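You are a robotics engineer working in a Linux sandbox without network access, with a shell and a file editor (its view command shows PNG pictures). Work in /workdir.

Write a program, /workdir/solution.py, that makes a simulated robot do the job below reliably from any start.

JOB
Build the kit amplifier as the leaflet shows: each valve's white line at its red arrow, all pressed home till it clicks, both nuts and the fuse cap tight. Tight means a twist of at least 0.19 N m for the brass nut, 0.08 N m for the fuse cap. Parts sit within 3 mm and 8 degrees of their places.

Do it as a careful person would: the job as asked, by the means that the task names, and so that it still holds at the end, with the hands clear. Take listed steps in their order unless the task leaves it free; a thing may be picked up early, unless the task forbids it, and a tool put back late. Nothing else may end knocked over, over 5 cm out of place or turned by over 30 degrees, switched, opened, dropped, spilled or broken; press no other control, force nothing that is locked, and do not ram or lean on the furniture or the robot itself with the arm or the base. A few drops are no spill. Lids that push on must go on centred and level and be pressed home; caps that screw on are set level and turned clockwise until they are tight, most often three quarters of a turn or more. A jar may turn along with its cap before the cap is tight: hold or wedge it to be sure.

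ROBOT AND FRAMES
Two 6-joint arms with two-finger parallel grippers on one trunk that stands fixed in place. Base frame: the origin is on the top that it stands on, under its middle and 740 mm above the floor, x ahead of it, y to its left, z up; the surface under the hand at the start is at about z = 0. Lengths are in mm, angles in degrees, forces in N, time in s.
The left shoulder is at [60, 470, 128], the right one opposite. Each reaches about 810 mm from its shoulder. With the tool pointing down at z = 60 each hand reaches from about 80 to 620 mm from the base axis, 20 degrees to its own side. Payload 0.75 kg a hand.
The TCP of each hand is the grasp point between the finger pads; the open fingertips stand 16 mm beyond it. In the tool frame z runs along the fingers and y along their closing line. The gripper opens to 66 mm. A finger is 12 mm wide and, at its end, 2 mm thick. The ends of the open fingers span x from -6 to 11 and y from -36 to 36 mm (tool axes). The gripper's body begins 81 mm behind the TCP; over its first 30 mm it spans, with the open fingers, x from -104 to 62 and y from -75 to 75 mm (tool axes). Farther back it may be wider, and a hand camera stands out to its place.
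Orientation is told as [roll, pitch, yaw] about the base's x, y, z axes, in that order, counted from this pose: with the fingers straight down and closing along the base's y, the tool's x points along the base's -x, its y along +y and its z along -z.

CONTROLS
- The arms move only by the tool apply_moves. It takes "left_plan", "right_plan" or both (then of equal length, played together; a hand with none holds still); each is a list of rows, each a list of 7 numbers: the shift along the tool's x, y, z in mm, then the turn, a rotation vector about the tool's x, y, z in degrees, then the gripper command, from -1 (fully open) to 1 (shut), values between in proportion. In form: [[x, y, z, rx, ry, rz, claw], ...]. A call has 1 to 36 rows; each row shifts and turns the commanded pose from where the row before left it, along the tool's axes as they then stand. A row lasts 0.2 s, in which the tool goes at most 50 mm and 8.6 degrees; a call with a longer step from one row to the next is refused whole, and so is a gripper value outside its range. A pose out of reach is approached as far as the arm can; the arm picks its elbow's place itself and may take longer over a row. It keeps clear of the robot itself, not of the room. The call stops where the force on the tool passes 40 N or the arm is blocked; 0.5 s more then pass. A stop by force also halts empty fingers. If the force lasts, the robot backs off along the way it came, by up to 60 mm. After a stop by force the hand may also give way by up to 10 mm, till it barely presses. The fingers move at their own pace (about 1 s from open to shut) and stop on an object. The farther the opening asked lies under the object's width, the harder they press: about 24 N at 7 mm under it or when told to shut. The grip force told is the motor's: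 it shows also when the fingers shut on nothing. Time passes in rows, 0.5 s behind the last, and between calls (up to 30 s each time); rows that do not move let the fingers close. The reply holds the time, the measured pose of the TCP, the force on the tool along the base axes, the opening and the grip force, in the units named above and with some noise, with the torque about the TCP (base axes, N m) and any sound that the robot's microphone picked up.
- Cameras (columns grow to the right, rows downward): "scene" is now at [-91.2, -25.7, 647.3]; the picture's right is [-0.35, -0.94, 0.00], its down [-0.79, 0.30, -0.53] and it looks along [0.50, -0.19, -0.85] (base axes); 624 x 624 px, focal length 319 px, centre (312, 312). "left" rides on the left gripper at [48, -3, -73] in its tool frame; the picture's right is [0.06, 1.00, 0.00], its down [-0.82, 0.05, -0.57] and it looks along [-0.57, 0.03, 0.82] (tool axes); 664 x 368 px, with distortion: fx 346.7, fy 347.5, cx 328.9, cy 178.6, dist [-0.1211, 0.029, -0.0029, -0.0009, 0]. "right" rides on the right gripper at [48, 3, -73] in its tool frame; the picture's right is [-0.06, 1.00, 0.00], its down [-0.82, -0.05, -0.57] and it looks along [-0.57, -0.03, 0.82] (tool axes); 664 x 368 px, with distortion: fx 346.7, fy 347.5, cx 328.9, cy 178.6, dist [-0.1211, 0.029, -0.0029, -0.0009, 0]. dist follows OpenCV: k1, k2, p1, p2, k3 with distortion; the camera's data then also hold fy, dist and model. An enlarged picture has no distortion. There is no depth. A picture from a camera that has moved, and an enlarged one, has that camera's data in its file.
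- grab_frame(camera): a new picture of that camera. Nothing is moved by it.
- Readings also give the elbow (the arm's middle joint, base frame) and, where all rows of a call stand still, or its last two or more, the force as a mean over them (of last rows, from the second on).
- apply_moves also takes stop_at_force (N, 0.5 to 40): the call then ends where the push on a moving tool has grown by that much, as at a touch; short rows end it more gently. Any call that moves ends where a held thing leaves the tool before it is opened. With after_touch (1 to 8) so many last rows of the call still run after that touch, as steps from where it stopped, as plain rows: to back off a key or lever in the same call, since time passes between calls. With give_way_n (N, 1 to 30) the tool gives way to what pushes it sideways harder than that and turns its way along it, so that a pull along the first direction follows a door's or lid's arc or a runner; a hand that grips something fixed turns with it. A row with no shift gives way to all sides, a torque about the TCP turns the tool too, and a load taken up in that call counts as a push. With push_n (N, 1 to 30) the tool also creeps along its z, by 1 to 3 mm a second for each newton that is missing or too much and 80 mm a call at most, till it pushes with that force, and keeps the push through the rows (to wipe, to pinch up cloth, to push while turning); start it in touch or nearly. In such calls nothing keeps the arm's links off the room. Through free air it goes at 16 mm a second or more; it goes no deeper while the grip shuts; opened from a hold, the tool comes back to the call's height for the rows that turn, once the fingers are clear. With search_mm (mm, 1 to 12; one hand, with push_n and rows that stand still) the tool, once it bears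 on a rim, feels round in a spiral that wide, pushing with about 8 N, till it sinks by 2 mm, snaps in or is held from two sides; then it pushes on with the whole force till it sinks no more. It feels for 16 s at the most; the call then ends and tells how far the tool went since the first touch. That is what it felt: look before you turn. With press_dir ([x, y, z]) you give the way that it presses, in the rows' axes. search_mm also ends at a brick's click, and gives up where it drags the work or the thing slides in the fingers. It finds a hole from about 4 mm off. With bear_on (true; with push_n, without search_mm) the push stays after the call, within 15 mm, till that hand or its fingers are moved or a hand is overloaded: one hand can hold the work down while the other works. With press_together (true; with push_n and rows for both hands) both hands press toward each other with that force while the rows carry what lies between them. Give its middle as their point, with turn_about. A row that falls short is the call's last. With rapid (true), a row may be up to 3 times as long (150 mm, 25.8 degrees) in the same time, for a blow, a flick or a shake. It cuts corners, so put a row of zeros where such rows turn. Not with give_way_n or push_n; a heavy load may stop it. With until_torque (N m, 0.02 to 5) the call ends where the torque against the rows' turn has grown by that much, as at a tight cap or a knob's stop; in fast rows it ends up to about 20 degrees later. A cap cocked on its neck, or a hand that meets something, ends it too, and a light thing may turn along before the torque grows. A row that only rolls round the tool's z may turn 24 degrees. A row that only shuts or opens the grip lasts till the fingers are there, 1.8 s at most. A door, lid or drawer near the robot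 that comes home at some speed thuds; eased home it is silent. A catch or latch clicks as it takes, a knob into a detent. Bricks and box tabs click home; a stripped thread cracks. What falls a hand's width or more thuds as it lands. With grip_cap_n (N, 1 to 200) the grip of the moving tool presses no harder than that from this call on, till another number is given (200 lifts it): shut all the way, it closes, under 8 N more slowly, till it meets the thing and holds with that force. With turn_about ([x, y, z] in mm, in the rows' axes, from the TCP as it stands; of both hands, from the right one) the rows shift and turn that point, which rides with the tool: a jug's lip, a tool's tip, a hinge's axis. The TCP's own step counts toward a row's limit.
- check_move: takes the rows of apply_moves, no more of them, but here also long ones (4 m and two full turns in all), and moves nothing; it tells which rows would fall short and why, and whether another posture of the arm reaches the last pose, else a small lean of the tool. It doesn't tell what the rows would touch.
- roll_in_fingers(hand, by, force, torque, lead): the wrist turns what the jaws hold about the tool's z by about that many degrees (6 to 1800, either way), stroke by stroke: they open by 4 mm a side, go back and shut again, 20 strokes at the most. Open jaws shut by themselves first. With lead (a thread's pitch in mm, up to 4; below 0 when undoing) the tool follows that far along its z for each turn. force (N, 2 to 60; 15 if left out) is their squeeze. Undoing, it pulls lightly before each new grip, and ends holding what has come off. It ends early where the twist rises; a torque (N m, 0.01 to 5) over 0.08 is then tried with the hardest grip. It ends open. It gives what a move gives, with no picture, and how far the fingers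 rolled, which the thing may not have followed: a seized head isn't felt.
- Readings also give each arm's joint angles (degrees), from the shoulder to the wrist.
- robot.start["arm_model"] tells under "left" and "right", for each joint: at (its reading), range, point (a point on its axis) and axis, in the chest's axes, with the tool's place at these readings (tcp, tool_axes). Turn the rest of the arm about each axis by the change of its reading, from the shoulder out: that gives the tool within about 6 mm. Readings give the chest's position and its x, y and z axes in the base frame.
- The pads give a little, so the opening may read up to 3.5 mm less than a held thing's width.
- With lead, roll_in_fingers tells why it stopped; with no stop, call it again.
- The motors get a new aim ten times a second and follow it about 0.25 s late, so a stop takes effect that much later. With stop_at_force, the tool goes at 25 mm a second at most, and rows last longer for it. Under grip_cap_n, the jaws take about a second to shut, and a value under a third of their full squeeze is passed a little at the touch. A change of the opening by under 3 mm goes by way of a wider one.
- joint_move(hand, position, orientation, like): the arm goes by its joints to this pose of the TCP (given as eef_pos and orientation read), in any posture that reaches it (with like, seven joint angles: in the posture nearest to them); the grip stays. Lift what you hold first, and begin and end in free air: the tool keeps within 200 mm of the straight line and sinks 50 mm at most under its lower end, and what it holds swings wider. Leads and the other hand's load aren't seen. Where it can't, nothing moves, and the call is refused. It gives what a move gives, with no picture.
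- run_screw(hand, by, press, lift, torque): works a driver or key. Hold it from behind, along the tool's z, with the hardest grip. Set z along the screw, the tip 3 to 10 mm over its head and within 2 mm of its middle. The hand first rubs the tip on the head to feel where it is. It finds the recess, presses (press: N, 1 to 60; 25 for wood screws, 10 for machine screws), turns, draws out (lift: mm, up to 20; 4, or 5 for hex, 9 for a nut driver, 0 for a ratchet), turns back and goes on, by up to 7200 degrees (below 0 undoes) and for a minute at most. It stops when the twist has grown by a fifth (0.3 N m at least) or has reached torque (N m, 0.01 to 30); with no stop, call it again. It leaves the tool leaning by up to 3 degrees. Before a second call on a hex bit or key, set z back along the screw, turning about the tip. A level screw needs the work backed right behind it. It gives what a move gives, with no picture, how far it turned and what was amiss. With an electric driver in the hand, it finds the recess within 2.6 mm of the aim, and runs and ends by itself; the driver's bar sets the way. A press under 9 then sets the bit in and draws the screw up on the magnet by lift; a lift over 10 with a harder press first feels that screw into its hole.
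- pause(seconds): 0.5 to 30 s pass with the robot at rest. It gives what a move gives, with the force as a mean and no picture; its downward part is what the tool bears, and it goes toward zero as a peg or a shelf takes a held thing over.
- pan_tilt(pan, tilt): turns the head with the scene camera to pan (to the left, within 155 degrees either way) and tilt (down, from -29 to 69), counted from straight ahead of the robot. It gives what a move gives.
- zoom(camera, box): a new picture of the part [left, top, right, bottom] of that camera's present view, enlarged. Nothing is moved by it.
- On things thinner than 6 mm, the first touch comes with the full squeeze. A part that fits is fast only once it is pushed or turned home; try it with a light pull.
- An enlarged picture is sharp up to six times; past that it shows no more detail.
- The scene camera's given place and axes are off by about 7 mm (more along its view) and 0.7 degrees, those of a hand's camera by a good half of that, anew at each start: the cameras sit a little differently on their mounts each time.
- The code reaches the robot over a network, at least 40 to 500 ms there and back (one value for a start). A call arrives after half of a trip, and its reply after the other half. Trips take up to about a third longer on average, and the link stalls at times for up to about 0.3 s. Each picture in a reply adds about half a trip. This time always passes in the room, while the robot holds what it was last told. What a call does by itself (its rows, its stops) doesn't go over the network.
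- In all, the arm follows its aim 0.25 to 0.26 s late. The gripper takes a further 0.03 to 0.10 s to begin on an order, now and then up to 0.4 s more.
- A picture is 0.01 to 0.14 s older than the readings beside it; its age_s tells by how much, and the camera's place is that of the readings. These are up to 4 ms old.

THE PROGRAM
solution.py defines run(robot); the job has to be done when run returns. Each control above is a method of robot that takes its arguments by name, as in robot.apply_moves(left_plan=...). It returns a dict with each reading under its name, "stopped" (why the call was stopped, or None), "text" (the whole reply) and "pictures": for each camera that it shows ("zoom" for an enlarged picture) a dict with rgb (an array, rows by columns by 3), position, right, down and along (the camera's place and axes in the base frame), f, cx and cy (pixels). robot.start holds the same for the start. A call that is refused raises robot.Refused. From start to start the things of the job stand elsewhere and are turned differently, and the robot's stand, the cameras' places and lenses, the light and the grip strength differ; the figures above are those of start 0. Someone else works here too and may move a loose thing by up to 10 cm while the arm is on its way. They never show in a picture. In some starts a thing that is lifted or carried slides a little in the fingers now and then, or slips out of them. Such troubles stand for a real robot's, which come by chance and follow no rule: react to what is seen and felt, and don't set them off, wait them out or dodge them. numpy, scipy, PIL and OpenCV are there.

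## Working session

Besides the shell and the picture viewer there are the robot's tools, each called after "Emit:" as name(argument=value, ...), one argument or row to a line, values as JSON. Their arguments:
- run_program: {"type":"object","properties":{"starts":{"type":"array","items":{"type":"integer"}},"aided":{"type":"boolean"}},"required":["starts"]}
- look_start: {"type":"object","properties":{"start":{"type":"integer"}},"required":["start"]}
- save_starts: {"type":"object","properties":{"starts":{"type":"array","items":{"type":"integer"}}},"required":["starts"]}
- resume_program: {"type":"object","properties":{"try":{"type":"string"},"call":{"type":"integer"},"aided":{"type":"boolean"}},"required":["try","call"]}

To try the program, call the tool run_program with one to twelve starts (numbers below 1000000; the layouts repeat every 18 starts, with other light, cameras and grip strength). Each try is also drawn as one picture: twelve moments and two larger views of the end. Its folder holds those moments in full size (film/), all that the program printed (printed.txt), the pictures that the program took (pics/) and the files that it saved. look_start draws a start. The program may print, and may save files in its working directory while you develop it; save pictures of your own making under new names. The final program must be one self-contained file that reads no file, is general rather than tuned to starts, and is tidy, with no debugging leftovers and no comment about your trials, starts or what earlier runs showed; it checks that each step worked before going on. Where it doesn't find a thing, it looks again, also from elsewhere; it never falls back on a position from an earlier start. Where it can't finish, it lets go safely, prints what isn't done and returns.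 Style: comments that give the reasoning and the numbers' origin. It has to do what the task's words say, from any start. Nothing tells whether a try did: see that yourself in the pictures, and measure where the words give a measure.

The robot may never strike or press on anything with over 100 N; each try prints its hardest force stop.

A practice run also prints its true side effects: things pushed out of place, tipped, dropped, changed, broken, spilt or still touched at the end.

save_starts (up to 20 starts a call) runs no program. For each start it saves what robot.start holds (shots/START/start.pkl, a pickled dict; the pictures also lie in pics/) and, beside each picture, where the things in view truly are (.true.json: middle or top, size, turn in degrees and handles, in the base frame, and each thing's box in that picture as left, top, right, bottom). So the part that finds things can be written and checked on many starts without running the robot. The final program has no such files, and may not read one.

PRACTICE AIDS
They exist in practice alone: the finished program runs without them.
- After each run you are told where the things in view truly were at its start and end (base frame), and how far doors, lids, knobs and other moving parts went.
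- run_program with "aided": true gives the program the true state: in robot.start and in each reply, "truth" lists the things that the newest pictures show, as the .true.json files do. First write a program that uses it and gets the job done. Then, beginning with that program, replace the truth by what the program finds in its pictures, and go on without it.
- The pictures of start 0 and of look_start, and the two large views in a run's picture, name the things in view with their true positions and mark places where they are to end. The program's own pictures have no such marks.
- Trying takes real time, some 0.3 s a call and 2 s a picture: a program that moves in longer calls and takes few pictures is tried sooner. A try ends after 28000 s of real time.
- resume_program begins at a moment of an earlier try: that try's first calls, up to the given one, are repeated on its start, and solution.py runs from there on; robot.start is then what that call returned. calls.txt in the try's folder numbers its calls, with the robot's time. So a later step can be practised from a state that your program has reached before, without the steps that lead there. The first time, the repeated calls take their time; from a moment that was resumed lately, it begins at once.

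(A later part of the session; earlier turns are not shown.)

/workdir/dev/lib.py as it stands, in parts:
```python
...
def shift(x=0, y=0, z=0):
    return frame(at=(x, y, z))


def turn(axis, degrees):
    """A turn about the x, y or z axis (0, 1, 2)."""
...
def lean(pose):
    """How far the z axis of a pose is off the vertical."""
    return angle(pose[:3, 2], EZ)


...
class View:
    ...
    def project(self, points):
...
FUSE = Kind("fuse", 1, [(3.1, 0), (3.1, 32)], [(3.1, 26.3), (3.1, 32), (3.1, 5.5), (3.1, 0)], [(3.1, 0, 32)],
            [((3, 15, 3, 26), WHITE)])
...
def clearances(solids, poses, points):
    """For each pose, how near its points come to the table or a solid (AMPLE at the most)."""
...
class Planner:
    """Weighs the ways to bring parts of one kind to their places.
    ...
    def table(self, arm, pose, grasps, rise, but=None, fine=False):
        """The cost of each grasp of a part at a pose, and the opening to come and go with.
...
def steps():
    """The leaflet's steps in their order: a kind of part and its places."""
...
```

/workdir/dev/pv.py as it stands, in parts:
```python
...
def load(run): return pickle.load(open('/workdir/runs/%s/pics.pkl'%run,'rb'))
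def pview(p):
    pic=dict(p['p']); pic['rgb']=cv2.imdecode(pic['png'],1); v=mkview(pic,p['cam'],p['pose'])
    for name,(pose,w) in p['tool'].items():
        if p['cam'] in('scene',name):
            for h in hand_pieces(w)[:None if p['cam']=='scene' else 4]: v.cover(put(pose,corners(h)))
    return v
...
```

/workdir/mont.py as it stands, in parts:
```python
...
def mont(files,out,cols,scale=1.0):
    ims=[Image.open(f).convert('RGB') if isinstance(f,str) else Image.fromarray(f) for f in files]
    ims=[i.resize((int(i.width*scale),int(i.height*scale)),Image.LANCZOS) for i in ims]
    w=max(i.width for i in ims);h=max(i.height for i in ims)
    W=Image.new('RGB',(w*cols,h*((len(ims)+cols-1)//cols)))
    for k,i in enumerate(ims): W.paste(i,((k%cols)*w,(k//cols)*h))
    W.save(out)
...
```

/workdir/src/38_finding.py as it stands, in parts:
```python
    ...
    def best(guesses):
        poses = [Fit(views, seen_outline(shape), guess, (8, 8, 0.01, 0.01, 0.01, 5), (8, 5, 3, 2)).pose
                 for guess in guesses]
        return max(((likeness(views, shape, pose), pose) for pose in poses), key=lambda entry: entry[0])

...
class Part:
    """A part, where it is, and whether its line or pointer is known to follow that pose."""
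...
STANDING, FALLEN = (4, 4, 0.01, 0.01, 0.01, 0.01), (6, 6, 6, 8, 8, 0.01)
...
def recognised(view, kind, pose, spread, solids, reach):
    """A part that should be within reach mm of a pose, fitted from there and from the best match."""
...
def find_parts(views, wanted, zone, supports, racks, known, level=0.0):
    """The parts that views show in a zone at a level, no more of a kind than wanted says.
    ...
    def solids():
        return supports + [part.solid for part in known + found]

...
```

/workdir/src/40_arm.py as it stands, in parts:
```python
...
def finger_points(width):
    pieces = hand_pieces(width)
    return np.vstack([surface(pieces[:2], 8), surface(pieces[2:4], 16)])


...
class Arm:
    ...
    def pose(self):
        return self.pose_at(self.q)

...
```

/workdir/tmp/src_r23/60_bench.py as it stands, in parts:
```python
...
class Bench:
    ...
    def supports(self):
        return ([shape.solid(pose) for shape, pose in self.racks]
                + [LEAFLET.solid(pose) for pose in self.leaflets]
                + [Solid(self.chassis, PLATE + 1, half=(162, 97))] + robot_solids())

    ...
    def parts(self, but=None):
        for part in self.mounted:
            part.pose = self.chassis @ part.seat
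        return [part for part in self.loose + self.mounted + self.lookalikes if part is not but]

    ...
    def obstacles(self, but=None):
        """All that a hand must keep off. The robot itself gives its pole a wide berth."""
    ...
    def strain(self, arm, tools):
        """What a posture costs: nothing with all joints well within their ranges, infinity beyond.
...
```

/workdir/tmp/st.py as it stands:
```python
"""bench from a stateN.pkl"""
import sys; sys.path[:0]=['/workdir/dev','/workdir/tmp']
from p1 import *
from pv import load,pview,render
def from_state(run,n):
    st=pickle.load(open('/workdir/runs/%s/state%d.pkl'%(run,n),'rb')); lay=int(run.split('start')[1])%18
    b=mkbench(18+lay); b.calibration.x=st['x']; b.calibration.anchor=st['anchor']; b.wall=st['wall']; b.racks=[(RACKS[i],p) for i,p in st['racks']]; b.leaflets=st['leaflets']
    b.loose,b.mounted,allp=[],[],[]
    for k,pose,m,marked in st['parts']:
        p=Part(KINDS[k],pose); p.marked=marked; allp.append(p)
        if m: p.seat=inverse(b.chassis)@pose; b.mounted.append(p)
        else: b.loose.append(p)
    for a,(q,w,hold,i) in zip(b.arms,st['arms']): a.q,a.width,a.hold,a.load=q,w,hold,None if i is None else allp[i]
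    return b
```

```bash
cd /workdir; sed -n '/^def rough_/,/^def regripped/p' src/38_finding.py | head -5; grep -n "^def \|^class " src/38_finding.py; sed -n '/^def find_parts/,/^def pointer_turn/p' src/38_finding.py | head -90
```

```text
7:def seen_outline(shape, solids=()):
16:def table_spots(view, zone, spacing, height=0.0):
25:def matches(edges, shape, attitudes, zone, spacing, least):
47:def distinct(poses, shape, count, apart, turned=180):
59:def likeness(views, shape, pose, solids=()):
82:def find_furniture(views, shape, yaws, zone, others):
101:def table_end(view):
111:def rested(kind, pose, eye, supports):
120:def tipped(kind):
129:class Part:
158:def in_the_way(solids, view, kind, pose):
166:def sighting(views, kind, pose, spread, solids):
174:def recognised(view, kind, pose, spread, solids, reach):
186:def regripped(view, kind, pose, pads, spread, solids):
205:def shaken(views, part, solids):
216:def find_parts(views, wanted, zone, supports, racks, known, level=0.0):
289:def ridges(view, rings, width):
297:def peak(values, near, span):
305:def line_contrast(view, kind, pose):
315:def pointer_turn(view, pose):
323:def agreed_line(contrasts):
def find_parts(views, wanted, zone, supports, racks, known, level=0.0):
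    """The parts that views show in a zone at a level, no more of a kind than wanted says.

    supports are the solids of the furniture, racks the racks with their poses, and known the
    parts that are accounted for. What stands clearly is taken first; the kinds that are still
    missing then are sought in every attitude, among the edges that nothing explains.
    """
    def standing(kind):
        poses = matches(edges, kind, [shift(z=level)], zone, spacing, 0.12)
        holes = [pose @ shift(0, y, z) for rack, pose in racks
                 for y, _, z, kinds in rack.holes if kind in kinds]
        parts = [sighting(views, kind, pose, STANDING, solids())
                 for pose in distinct(poses, kind, 10, 3)]
        return [part for part in parts if clearances(supports, [part.pose], kind.points) > -6] + [
            sighting(views, kind, pose, STANDING, solids()) for pose in holes
            if zone[0] < pose[0, 3] < zone[1] and zone[2] < pose[1, 3] < zone[3]]

    def fallen(kind):
        poses = matches(edges, kind, [lifted(pose, level) for pose in tipped(kind)], zone,
                        2 * spacing, 0.05)
        parts = [sighting(views, kind, pose, FALLEN, solids()) for pose in distinct(poses, kind, 50, 6, 8)]
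        for part in sorted(parts, key=lambda part: -part.score)[:5]:
            part = shaken(views, part, solids())
            if len(views) == 1:
                part.pose = rested(kind, part.pose, view.eye, supports)
            if clearances(supports, [part.pose], kind.points) > -4:
                yield part

    def merit(part):
        """Squat parts seldom fall over, and their few edges fit in many places. A part that
        neither stands nor lies needs something to lean on."""
        kind = part.kind
        doubt = 0.35 if kind is FUSE else 0.25 if kind.height < 50 else 0
        if 12 < abs(lean(part.pose) - 90) < 78:
            middle = put(part.pose, kind.points[abs(kind.points[:, 2] / kind.height - 0.6) < 0.3])
            doubt += 0.15 * (min(solid.gap(middle).min() for solid in solids()) > 4)
        return part.score - doubt * (not part.upright)

    def take(parts, least):
        for part in sorted(parts, key=merit, reverse=True):
            kind = part.kind
            if (merit(part) > least and kind in missing()
                    and not any(part.overlaps(other) for other in known + found)):
                # Edges that a part just taken explains or hides no longer count for this one.
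                hiding = in_the_way(solids(), view, kind, part.pose)
                part.score = min(part.score, likeness(views, kind, part.pose, hiding) + 0.1)
                if merit(part) > least:
                    found.append(part)

    def missing():
        return [kind for kind in wanted if sum(part.kind is kind for part in found) < wanted[kind]]

    def solids():
        return supports + [part.solid for part in known + found]

    view, found = views[0], []
    ground = view.on_level(view.centre, level)
    scale, spacing = view.scale(ground), min(length(ground - view.eye) / 14, 45)
    view = view.without([solid for solid in supports if solid.high[2] > level + 20])
    edges = EdgeMap(view, 1.1 * scale)
    take([part for kind in missing() for part in standing(kind)], 0.6)
    if missing():
        edges = EdgeMap(view.without([part.solid for part in known + found]), 1.5 * scale)
        take([part for kind in missing() for part in standing(kind)], 0.52)
        take([part for kind in missing() for part in (*standing(kind), *fallen(kind))], 0.42)
    return found


# A valve's white line runs up its base: the base's radius, and the heights between which to look.
BASES = {RECTIFIER: (16.2, 13, 26), POWER_VALVE: (16.2, 13, 26), SMALL_VALVE: (10.5, 8, 11.3)}
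DEGREES = np.arange(360)


def ridges(view, rings, width):
    """For each degree round some rings, how much lighter it is than both its sides."""
    tone = np.median(view.sample(view.project(rings)).min(-1), 0)
    tone = np.mean([np.roll(tone, k) for k in range(-int(width / 4), int(width / 4) + 1)], 0)
    sides = np.roll(tone, int(width)), np.roll(tone, -int(width))
    return tone - np.maximum(*sides), tone - np.minimum(*sides)


def peak(values, near, span):
    """The middle of the hump of some values by degree that lies within a span of a degree."""
    around = near + np.arange(-span, span + 1)
    values = np.nan_to_num(values[around % 360])
    weights = np.maximum(values - 0.4 * values.max(), 0) + 1e-9
    return weights @ around / weights.sum()


def line_contrast(view, kind, pose):
```

```bash
cd /workdir; cat > tmp/k8.py <<'E'
from st import *
P=load('023_start73'); ims=[]
for n in (927,988):
    p=[p for p in P if p['n']==n and p['tag']=='survey'][-1]; v=pview(p)
    for c in [(73,-269,3),(314,195,3)] if n==988 else [(73,-269,3),(146,-592,16)]:
        x,y=v.project(np.array(c,float)).astype(int); ims.append(cv2.resize(cv2.copyMakeBorder(v.rgb,80,80,80,80,0)[y:y+160,x:x+160],None,fx=2,fy=2,interpolation=cv2.INTER_CUBIC))
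mont(ims,'/workdir/tmp/v.png',4,1)
E
python3 tmp/k8.py
```

```text
(no output)
```

View /workdir/tmp/v.png

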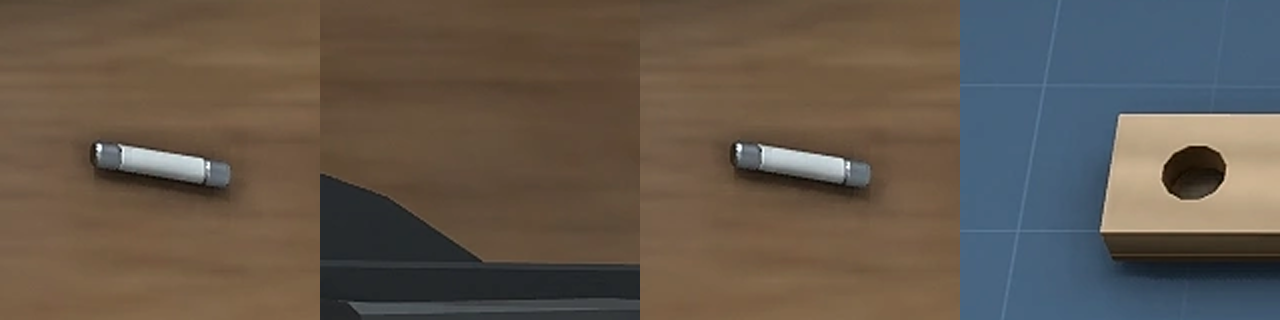

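```bash
cd /workdir; cat > tmp/k8.py <<'E'
from st import *
np.set_printoptions(precision=1)
P=load('023_start73'); b=from_state('023_start73',988); b.loose=[p for p in b.loose if p.kind is not FUSE]
p=[p for p in P if p['n']==988 and p['tag']=='survey'][-1]; v=pview(p)
T=shift(73,-269,3.1)@turn(2,81)@turn(1,90)@shift(z=-16)
for T0 in (T,shift(73,-269,3.1)@turn(2,81+180)@turn(1,90)@shift(z=-16)):
    s=recognised(v,FUSE,T0,FALLEN,b.solids(),8); print('true',s.centre,s.score,lean(s.pose))
for z in [(75,-245),(314,195),(310,-471)]:
    f=find_parts([v],{FUSE:1},np.repeat(z,2)+(-110,110,-110,110),b.supports(),b.racks,b.parts()); print(z,[(q.centre,q.score,lean(q.pose)) for q in f])
p=Part(FUSE,T); b.loose.append(p); pl=Planner(b,FUSE); a=[a for a in b.arms if a.name=='right'][0]
c,o=pl.table(a,p.pose,pl.all_grasps,25,p); print(np.isfinite(c).sum(),c.min())
G=p.pose@pl.all_grasps; ok=(G[...,2,2]<-0.3)&np.isfinite(b.strain(a,G)); G=G[ok]
cl=clearances(b.obstacles(p),G,finger_points(12)); print(np.sort(cl)[::-1][:10],G[cl.argmax()][2,2])
w=pl.best(p,steps()[7].places[0],b.arms); print(w[0])
E
python3 tmp/k8.py; sed -n '/def parts/,/def zoom/p' src/60_bench.py | head -50; sed -n '/^def tipped/,/^class/p' src/38_finding.py
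```

```text
true [  73.4 -269.8   -0.6] 0.6600105166435242 88.59470588976825
true [  73.9 -270.1   -2. ] 0.688748300075531 96.54353870722952
(75, -245) []
(314, 195) [(array([313.8, 195. ,   1.9]), np.float32(0.8130139), np.float64(88.36771934864413))]
(310, -471) []
0 inf
[ 0.1  0.1  0.1  0.1 -1.1 -1.1 -1.3 -1.3 -1.3 -1.3] -1.0
inf
    def parts(self, but=None):
        for part in self.mounted:
            part.pose = self.chassis @ part.seat
        return [part for part in self.loose + self.mounted + self.lookalikes if part is not but]

    def solids(self, but=None):
        """All that hides things."""
        return self.supports() + [part.solid for part in self.parts(but)]

    def obstacles(self, but=None):
        """All that a hand must keep off. The robot itself gives its pole a wide berth."""
        fittings = ([(at, PLATE + height, radius) for at, radius, height, _, _ in SOCKETS]
                    + [(at, 108, 3) for at in STUDS] + [(at, 63.5, 3) for at in SHAFTS]
                    + [(LAMP, 61, 4.6), (FUSE_HOLDER, 68, 7)])
        return (self.solids(but) + [Solid(self.chassis @ shift(*at), *size) for at, *size in fittings]
                + [Solid(np.eye(4), 700, 26), Solid(np.eye(4), 40, 60),
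                   Solid(shift(300, self.wall - 50), 900, half=(700, 50))])

    # Looking

    def look(self, camera, points=None, margin=12):
        """A picture with the hands masked; enlarged about some points, if those are given."""
        if points is None:
            view = self.view(self.robot.grab_frame(camera=camera)["pictures"][camera], camera)
        else:
            whole = self.overview
            if camera != "scene":
                whole = View(self.robot.start["pictures"][camera], camera)
                whole.joints = self.calibration.arms[camera].q
            whole.pose = self.calibration.camera(whole)
            pixels, scale = whole.project(points), whole.scale(points.mean(0))
            half = np.maximum(np.ptp(pixels, axis=0) / 2 + margin * scale, 32 * scale)
            half = whole.size * np.clip((half / whole.size).max(), 1 / 12, 1 / 2)
            middle = np.clip((pixels.min(0) + pixels.max(0)) / 2, half, whole.size - half)
            view = self.view(self.zoom(camera, *middle - half, *middle + half), camera)
        return view

    def zoom(self, camera, *box):
def tipped(kind):
    """Attitudes of a part that has fallen: flat, propped on something, or on its head."""
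    attitudes = [turn(2, yaw) @ turn(1, tilt) for tilt in ((90, 65) if kind.height > 50 else (90,))
                 for yaw in np.arange(0, 360, 10 if kind.height > 30 else 20)]
    if kind in (TRANSFORMER, NUT, CAPACITOR, FUSE_CAP, KNOB):
        attitudes.append(turn(1, 180))
    return [lifted(pose, -put(pose, kind.points)[:, 2].min()) for pose in attitudes]


class Part:
```

```bash
cd /workdir && wc -l src/* && cat dev/hooks.py && cat dev/only.py && cat tmp/ed.py
```

```text
   139 src/10_geometry.py
   232 src/20_edges.py
    87 src/30_chassis.py
   138 src/35_parts.py
    58 src/37_furniture.py
   332 src/38_finding.py
   417 src/40_arm.py
    83 src/50_room.py
   321 src/60_bench.py
   289 src/70_plan.py
   425 src/75_handling.py
   166 src/80_job.py
  2687 total
import pickle, time, traceback, sys, os, inspect
np.set_printoptions(precision=1, suppress=True, linewidth=220)
START=int(os.getcwd().split('start')[-1]) if 'start' in os.path.basename(os.getcwd()) else -1
LOG=open('log.txt','w')
def log(*a): print('%6.1f'%SPY.t,'#%d'%SPY.n,*a,file=LOG,flush=True)
TN={TRANSFORMER:'output transformer',CAPACITOR:'plug-in capacitor'}
class Spy:
    """dev only: logs every call"""
    def __init__(s, robot):
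        s._r=robot; s.start=robot.start; s.Refused=robot.Refused; s.log=[]; s.n=0; s.truth=robot.start.get('truth') or []; s.t=0; s.pics=[]; s.bench=None
    def __getattr__(s, name):
        def call(**kw):
            try: r=getattr(s._r,name)(**kw)
            except s.Refused as e: log('REFUSED',name,str(e)[:200]); raise
            s.n+=1; s.t=r.get('t',s.t)
            if r.get('pictures'): s.truth=r.get('truth') or []
            s.log.append(dict(n=s.n,name=name,kw=kw,by=[f.f_code.co_name for f in frames()][:7],r={k:v for k,v in r.items() if k not in('pictures','truth','text')}))
            extra=[l.split('; the commanded')[0] for l in r['text'].split('\n') if not l.startswith(('t:','left_','right_','chest','head pan','left joints','right joints','taken')) and 'it has an f' not in l and l.strip()]
            extra=[l for l in extra if not l.startswith('stops so far')]
            if extra and name not in('grab_frame','zoom') and 'every row' not in extra[0]: log('      [%s]'%name,' | '.join(extra))
            return r
        return call
def frames():
    f=sys._getframe(2)
    while f: yield f; f=f.f_back
def true_of(kind,near):
    c=[t for t in SPY.truth if t['name']==TN.get(kind,kind.name)]
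    t=min(c,key=lambda t:length(np.array(t['centre'])-near),default=None)
    return t if t and length(np.array(t['centre'])-near)<120 else None
def world():
    """true frame -> my frame, by the chassis"""
    c=[t for t in SPY.truth if 'chassis' in t['name']]
    if c: SPY.W=SPY.bench.chassis@inverse(shift(*c[0]['centre'][:2])@turn(2,c[0]['yaw']))
    return getattr(SPY,'W',np.eye(4))
def vs_truth(kind,pose):
    W=world(); c=put(pose,kind.middle); t=true_of(kind,put(inverse(W),c))
    if not t: return 'no truth'
    return 'true-mine %s yaw %.0f tilt %s z %s'%(put(W,t['centre'])-c,wrap(t['yaw']+heading(W[:,0])-heading(pose[:,0])),t.get('tilt'),t.get('foot_top_z'))
def hook(cls,name,before=None,after=None):
    f=getattr(cls,name)
    def g(self,*a,**k):
        x=before(self,*a,**k) if before else None
        r=f(self,*a,**k)
        if after: after(self,r,x,*a,**k)
        return r
    g.__code__=g.__code__.replace(co_name='_'); setattr(cls,name,g)
def keep_view(b,v,x,pic,cam):
    by=[f.f_code.co_name for f in frames() if f.f_code.co_name not in('_','look','close_look')]
    SPY.pics.append(dict(n=SPY.n,t=SPY.t,p={**{k:q for k,q in pic.items() if k!='rgb'},'png':cv2.imencode('.webp',pic['rgb'],[cv2.IMWRITE_WEBP_QUALITY,95])[1]},cam=cam,pose=v.pose,tag=by[0],by=by[:4],chassis=b.chassis,tool={a.name:(a.pose,a.width) for a in b.arms},truth=SPY.truth,
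        parts=[(KINDS.index(p.kind),p.pose,p in b.mounted) for p in b.parts()]))
hook(Bench,'view',after=keep_view)
def looked(h,r,x,part,pose,spread,reach,camera=None):
    v,seen=r; p=SPY.pics[-1]; p.update(kind=KINDS.index(part.kind),guess=pose,spread=spread,seen=seen.pose,score=seen.score)
    d=untwist(inverse(h.arm.pose)@seen.pose@shift(*part.kind.middle))[:3]-untwist(inverse(h.arm.pose)@pose@shift(*part.kind.middle))[:3]
    log('   look',p['tag'],'%.2f'%seen.score,'moved(tool)',d,'turn %.1f'%angle(pose[:3,2],seen.pose[:3,2]),'w',h.arm.width,vs_truth(part.kind,seen.pose))
hook(Handler,'close_look',after=looked)
hook(Bench,'fit_chassis',before=lambda b,*a,**k:b.chassis,after=lambda b,f,x,v,*a,**k:log('   chassis',v.camera,'sup %.2f hits %d'%(f.support,f.hits),untwist(inverse(x)@f.pose),'' if f.sound else 'UNSOUND',a,k.get('learn','')))
hook(Handler,'pick',before=lambda h,p,g,o:log('PICK',p.kind.name,h.arm.name,'at',p.centre,'lean %.0f'%lean(p.pose),'tilt %.0f'%angle(g[:3,2],-EZ),'open',o,'score %.2f'%p.score))
hook(Handler,'set_down',before=lambda h,p:(log('SET DOWN',p[:3,3]),h.arm.load)[1],after=lambda h,r,p,pose:h.close_look(p,p.pose,ENLARGED*np.array([6,6,.5,.2,.2,.1]),8) if EXTRA else None)
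def mounted(h,r,p,place):
    h.bench.parts(); log('   mounted',vs_truth(p.kind,p.pose),'likeness %.2f'%likeness([LASTVIEW[0]],p.kind,p.pose,h.bench.solids(p)))
LASTVIEW=[None]; hook(Bench,'look',after=lambda b,v,x,*a,**k:LASTVIEW.__setitem__(0,v))
hook(Handler,'mount',before=lambda h,pl:(log('MOUNT',pl.kind.name,pl.seat[:2,3]),h.arm.load)[1],after=mounted)
SEAT=[None]
def state(a,tag):
    r=a.reply; n=a.name
    log('    ',tag,untwist(inverse(SEAT[0])@a.pose@a.hold) if a.load and SEAT[0] is not None else '','F',r.get(n+'_mean force',r[n+'_wrist_force']),r[n+'_moment'],'w',a.width,'' if a.synced else 'unsynced')
hook(Handler,'insert',before=lambda h,s,pl:SEAT.__setitem__(0,s),after=lambda h,r,x,s,pl:(log('   inserted',r,h.arm.sounds,'tool lean %.0f'%angle(h.arm.pose[:3,2],-EZ)),SEAT.__setitem__(0,None)))
DIP=[None]
def settled(a,r,x,goal,within,point=(0,0,0),way=EZ):
    m=put(a.pose,point)-put(goal,point); DIP[0]=m-way*m[2]/way[2]
hook(Arm,'settle',after=settled)
hook(Arm,'dip',before=lambda a,*x,**k:SPY.n,after=lambda a,r,n,*x,**k:state(a,'dip(%d) %.1f miss %s'%(SPY.n-n,r,DIP[0][:2])))
hook(Handler,'lower',after=lambda h,r,x,p,ht,st:state(h.arm,'lower %.0f'%ht))
hook(Arm,'press',after=lambda a,r,x,f,*aa,**k:state(a,'press %d %s'%(f,k or '')))
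hook(Handler,'find_line',after=lambda h,r,x:log('   line',h.arm.load.marked))
_agreed=agreed_line
def agreed_line(c):
    r=_agreed(c); log('     contrast max %.0f at %d ->'%(np.nanmax(c[-1]),np.nanargmax(c[-1])) if np.isfinite(c[-1]).any() else 'nan',r); return r
hook(Handler,'press_home',before=lambda h,p,g:log('PRESS HOME',p.kind.name,h.arm.name),after=lambda h,r,x,p,g:log('   pressed %.1f'%r,h.arm.sounds))
WINDS=[]
hook(Arm,'wind',after=lambda a,r,x,c:WINDS.append(r))
def stroked(h,r,x,p,g,span,tq):
    log('    stroke from %d gone %d aim %.2f'%(p.turned,r[0],tq),'w %.1f->%.1f'%(x[1],h.arm.width),'g',h.arm.reply[h.arm.name+'_gripper_force'],'drift',(h.arm.pose@inverse(g)-x[0])[:3,3],' '.join('%d'%round(100*w) for w in WINDS)); WINDS.clear()
hook(Handler,'stroke',before=lambda h,p,g,*a:(h.arm.pose@inverse(g),h.arm.width),after=stroked)
hook(Arm,'permits',after=lambda a,r,x,*p:None if r and len(p)==2 else log('    permits',r,'r %.0f z %.0f lean %.0f'%(length((p[-2][:3,3]-a.shoulder)[:2]),p[-2][2,3],angle(p[-2][:3,2],-EZ))))
hook(Handler,'tighten',before=lambda h,p,g,s,o:log('TIGHTEN',p.kind.name,h.arm.name,'span',s,'open',o,'tilt %.0f'%angle(g[:3,2],-EZ)),after=lambda h,r,x,p,*a:(h.bench.parts(),h.bench.look(h.arm.name),log('   tightened',vs_truth(p.kind,p.pose))) if EXTRA else None)
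hook(Bench,'survey',before=lambda b:log('SURVEY'),after=lambda b,r,x:log('   missing',[k.name for k in b.missing()],'racks',len(b.racks),'leaflets',len(b.leaflets),'fallen',[p.kind.name for p in b.loose if not p.upright],'min score %.2f'%min([p.score for p in b.loose]+[1])))
hook(Bench,'search',before=lambda b,k:log('SEARCH',k.name))
hook(Job,'recover',before=lambda j,s:log('RECOVER'))
def snapshot():
    b=SPY.bench
    if b is None or b.mosaic is None: return
    st=dict(x=b.calibration.x,anchor=b.calibration.anchor,wall=b.wall,racks=[(RACKS.index(r),p) for r,p in b.racks],leaflets=b.leaflets,
        parts=[(KINDS.index(p.kind),p.pose,p in b.mounted,p.marked) for p in b.parts()],arms=[(a.q,a.width,a.hold,b.parts().index(a.load) if a.load in b.parts() else None) for a in b.arms])
    pickle.dump(st,open('state%d.pkl'%SPY.n,'wb'))
def _tr(self,*a):
    snapshot()
    log('TROUBLE',*a,[f.f_code.co_name for f in frames() if f.f_code.co_name!='_'][:5])
Trouble.__init__=_tr
hook(Bench,'__init__',after=lambda b,r,x,robot:setattr(SPY,'bench',b))
EXTRA=False; ONLY={}
_steps=steps
def steps():
    return [s for i,s in enumerate(_steps()) if i in ONLY.get(START,range(99))]
_run=run
def run(robot):
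    global SPY
    SPY=Spy(robot); T=time.time(); C=time.process_time()
    try: _run(SPY)
    except Exception: traceback.print_exc(file=sys.stdout); traceback.print_exc(file=LOG)
    try:
        b=SPY.bench; b.look('scene',put(b.chassis,rectangle(-150,150,-95,95,80,30)[:,:3]),30)
        for p in b.mounted: log('END',p.kind.name,vs_truth(p.kind,b.chassis@p.seat))
    except Exception: traceback.print_exc(file=LOG)
    pickle.dump(SPY.log,open('calls.pkl','wb')); pickle.dump(SPY.pics,open('pics.pkl','wb')); import resource; print('real %.0f cpu %.0f sim %.0f calls %d began %s rss %d'%(time.time()-T,time.process_time()-C,SPY.t,SPY.n,time.strftime('%H:%M',time.gmtime(T)),resource.getrusage(resource.RUSAGE_SELF).ru_maxrss//1024))
ONLY={49:[4,5],50:[4,7,8],52:[6],53:[2],54:[4],56:[3,10],59:[4,6],62:[2,9],64:[4,5],65:[7,8],66:[6,7,8],57:[4]}
def sub(p,a,b):
    s=open(p).read(); assert s.count(a)==1,(p,a,s.count(a)); open(p,'w').write(s.replace(a,b))
def span(p,a,b,new):
    s=open(p).read(); i=s.index(a); j=s.index(b,i) if b else len(s); open(p,'w').write(s[:i]+new+s[j:])
G,ED,CH,P,FU,FI,A,R,B,PL,H,J=['/workdir/src/%s.py'%n for n in '10_geometry 20_edges 30_chassis 35_parts 37_furniture 38_finding 40_arm 50_room 60_bench 70_plan 75_handling 80_job'.split()]
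```

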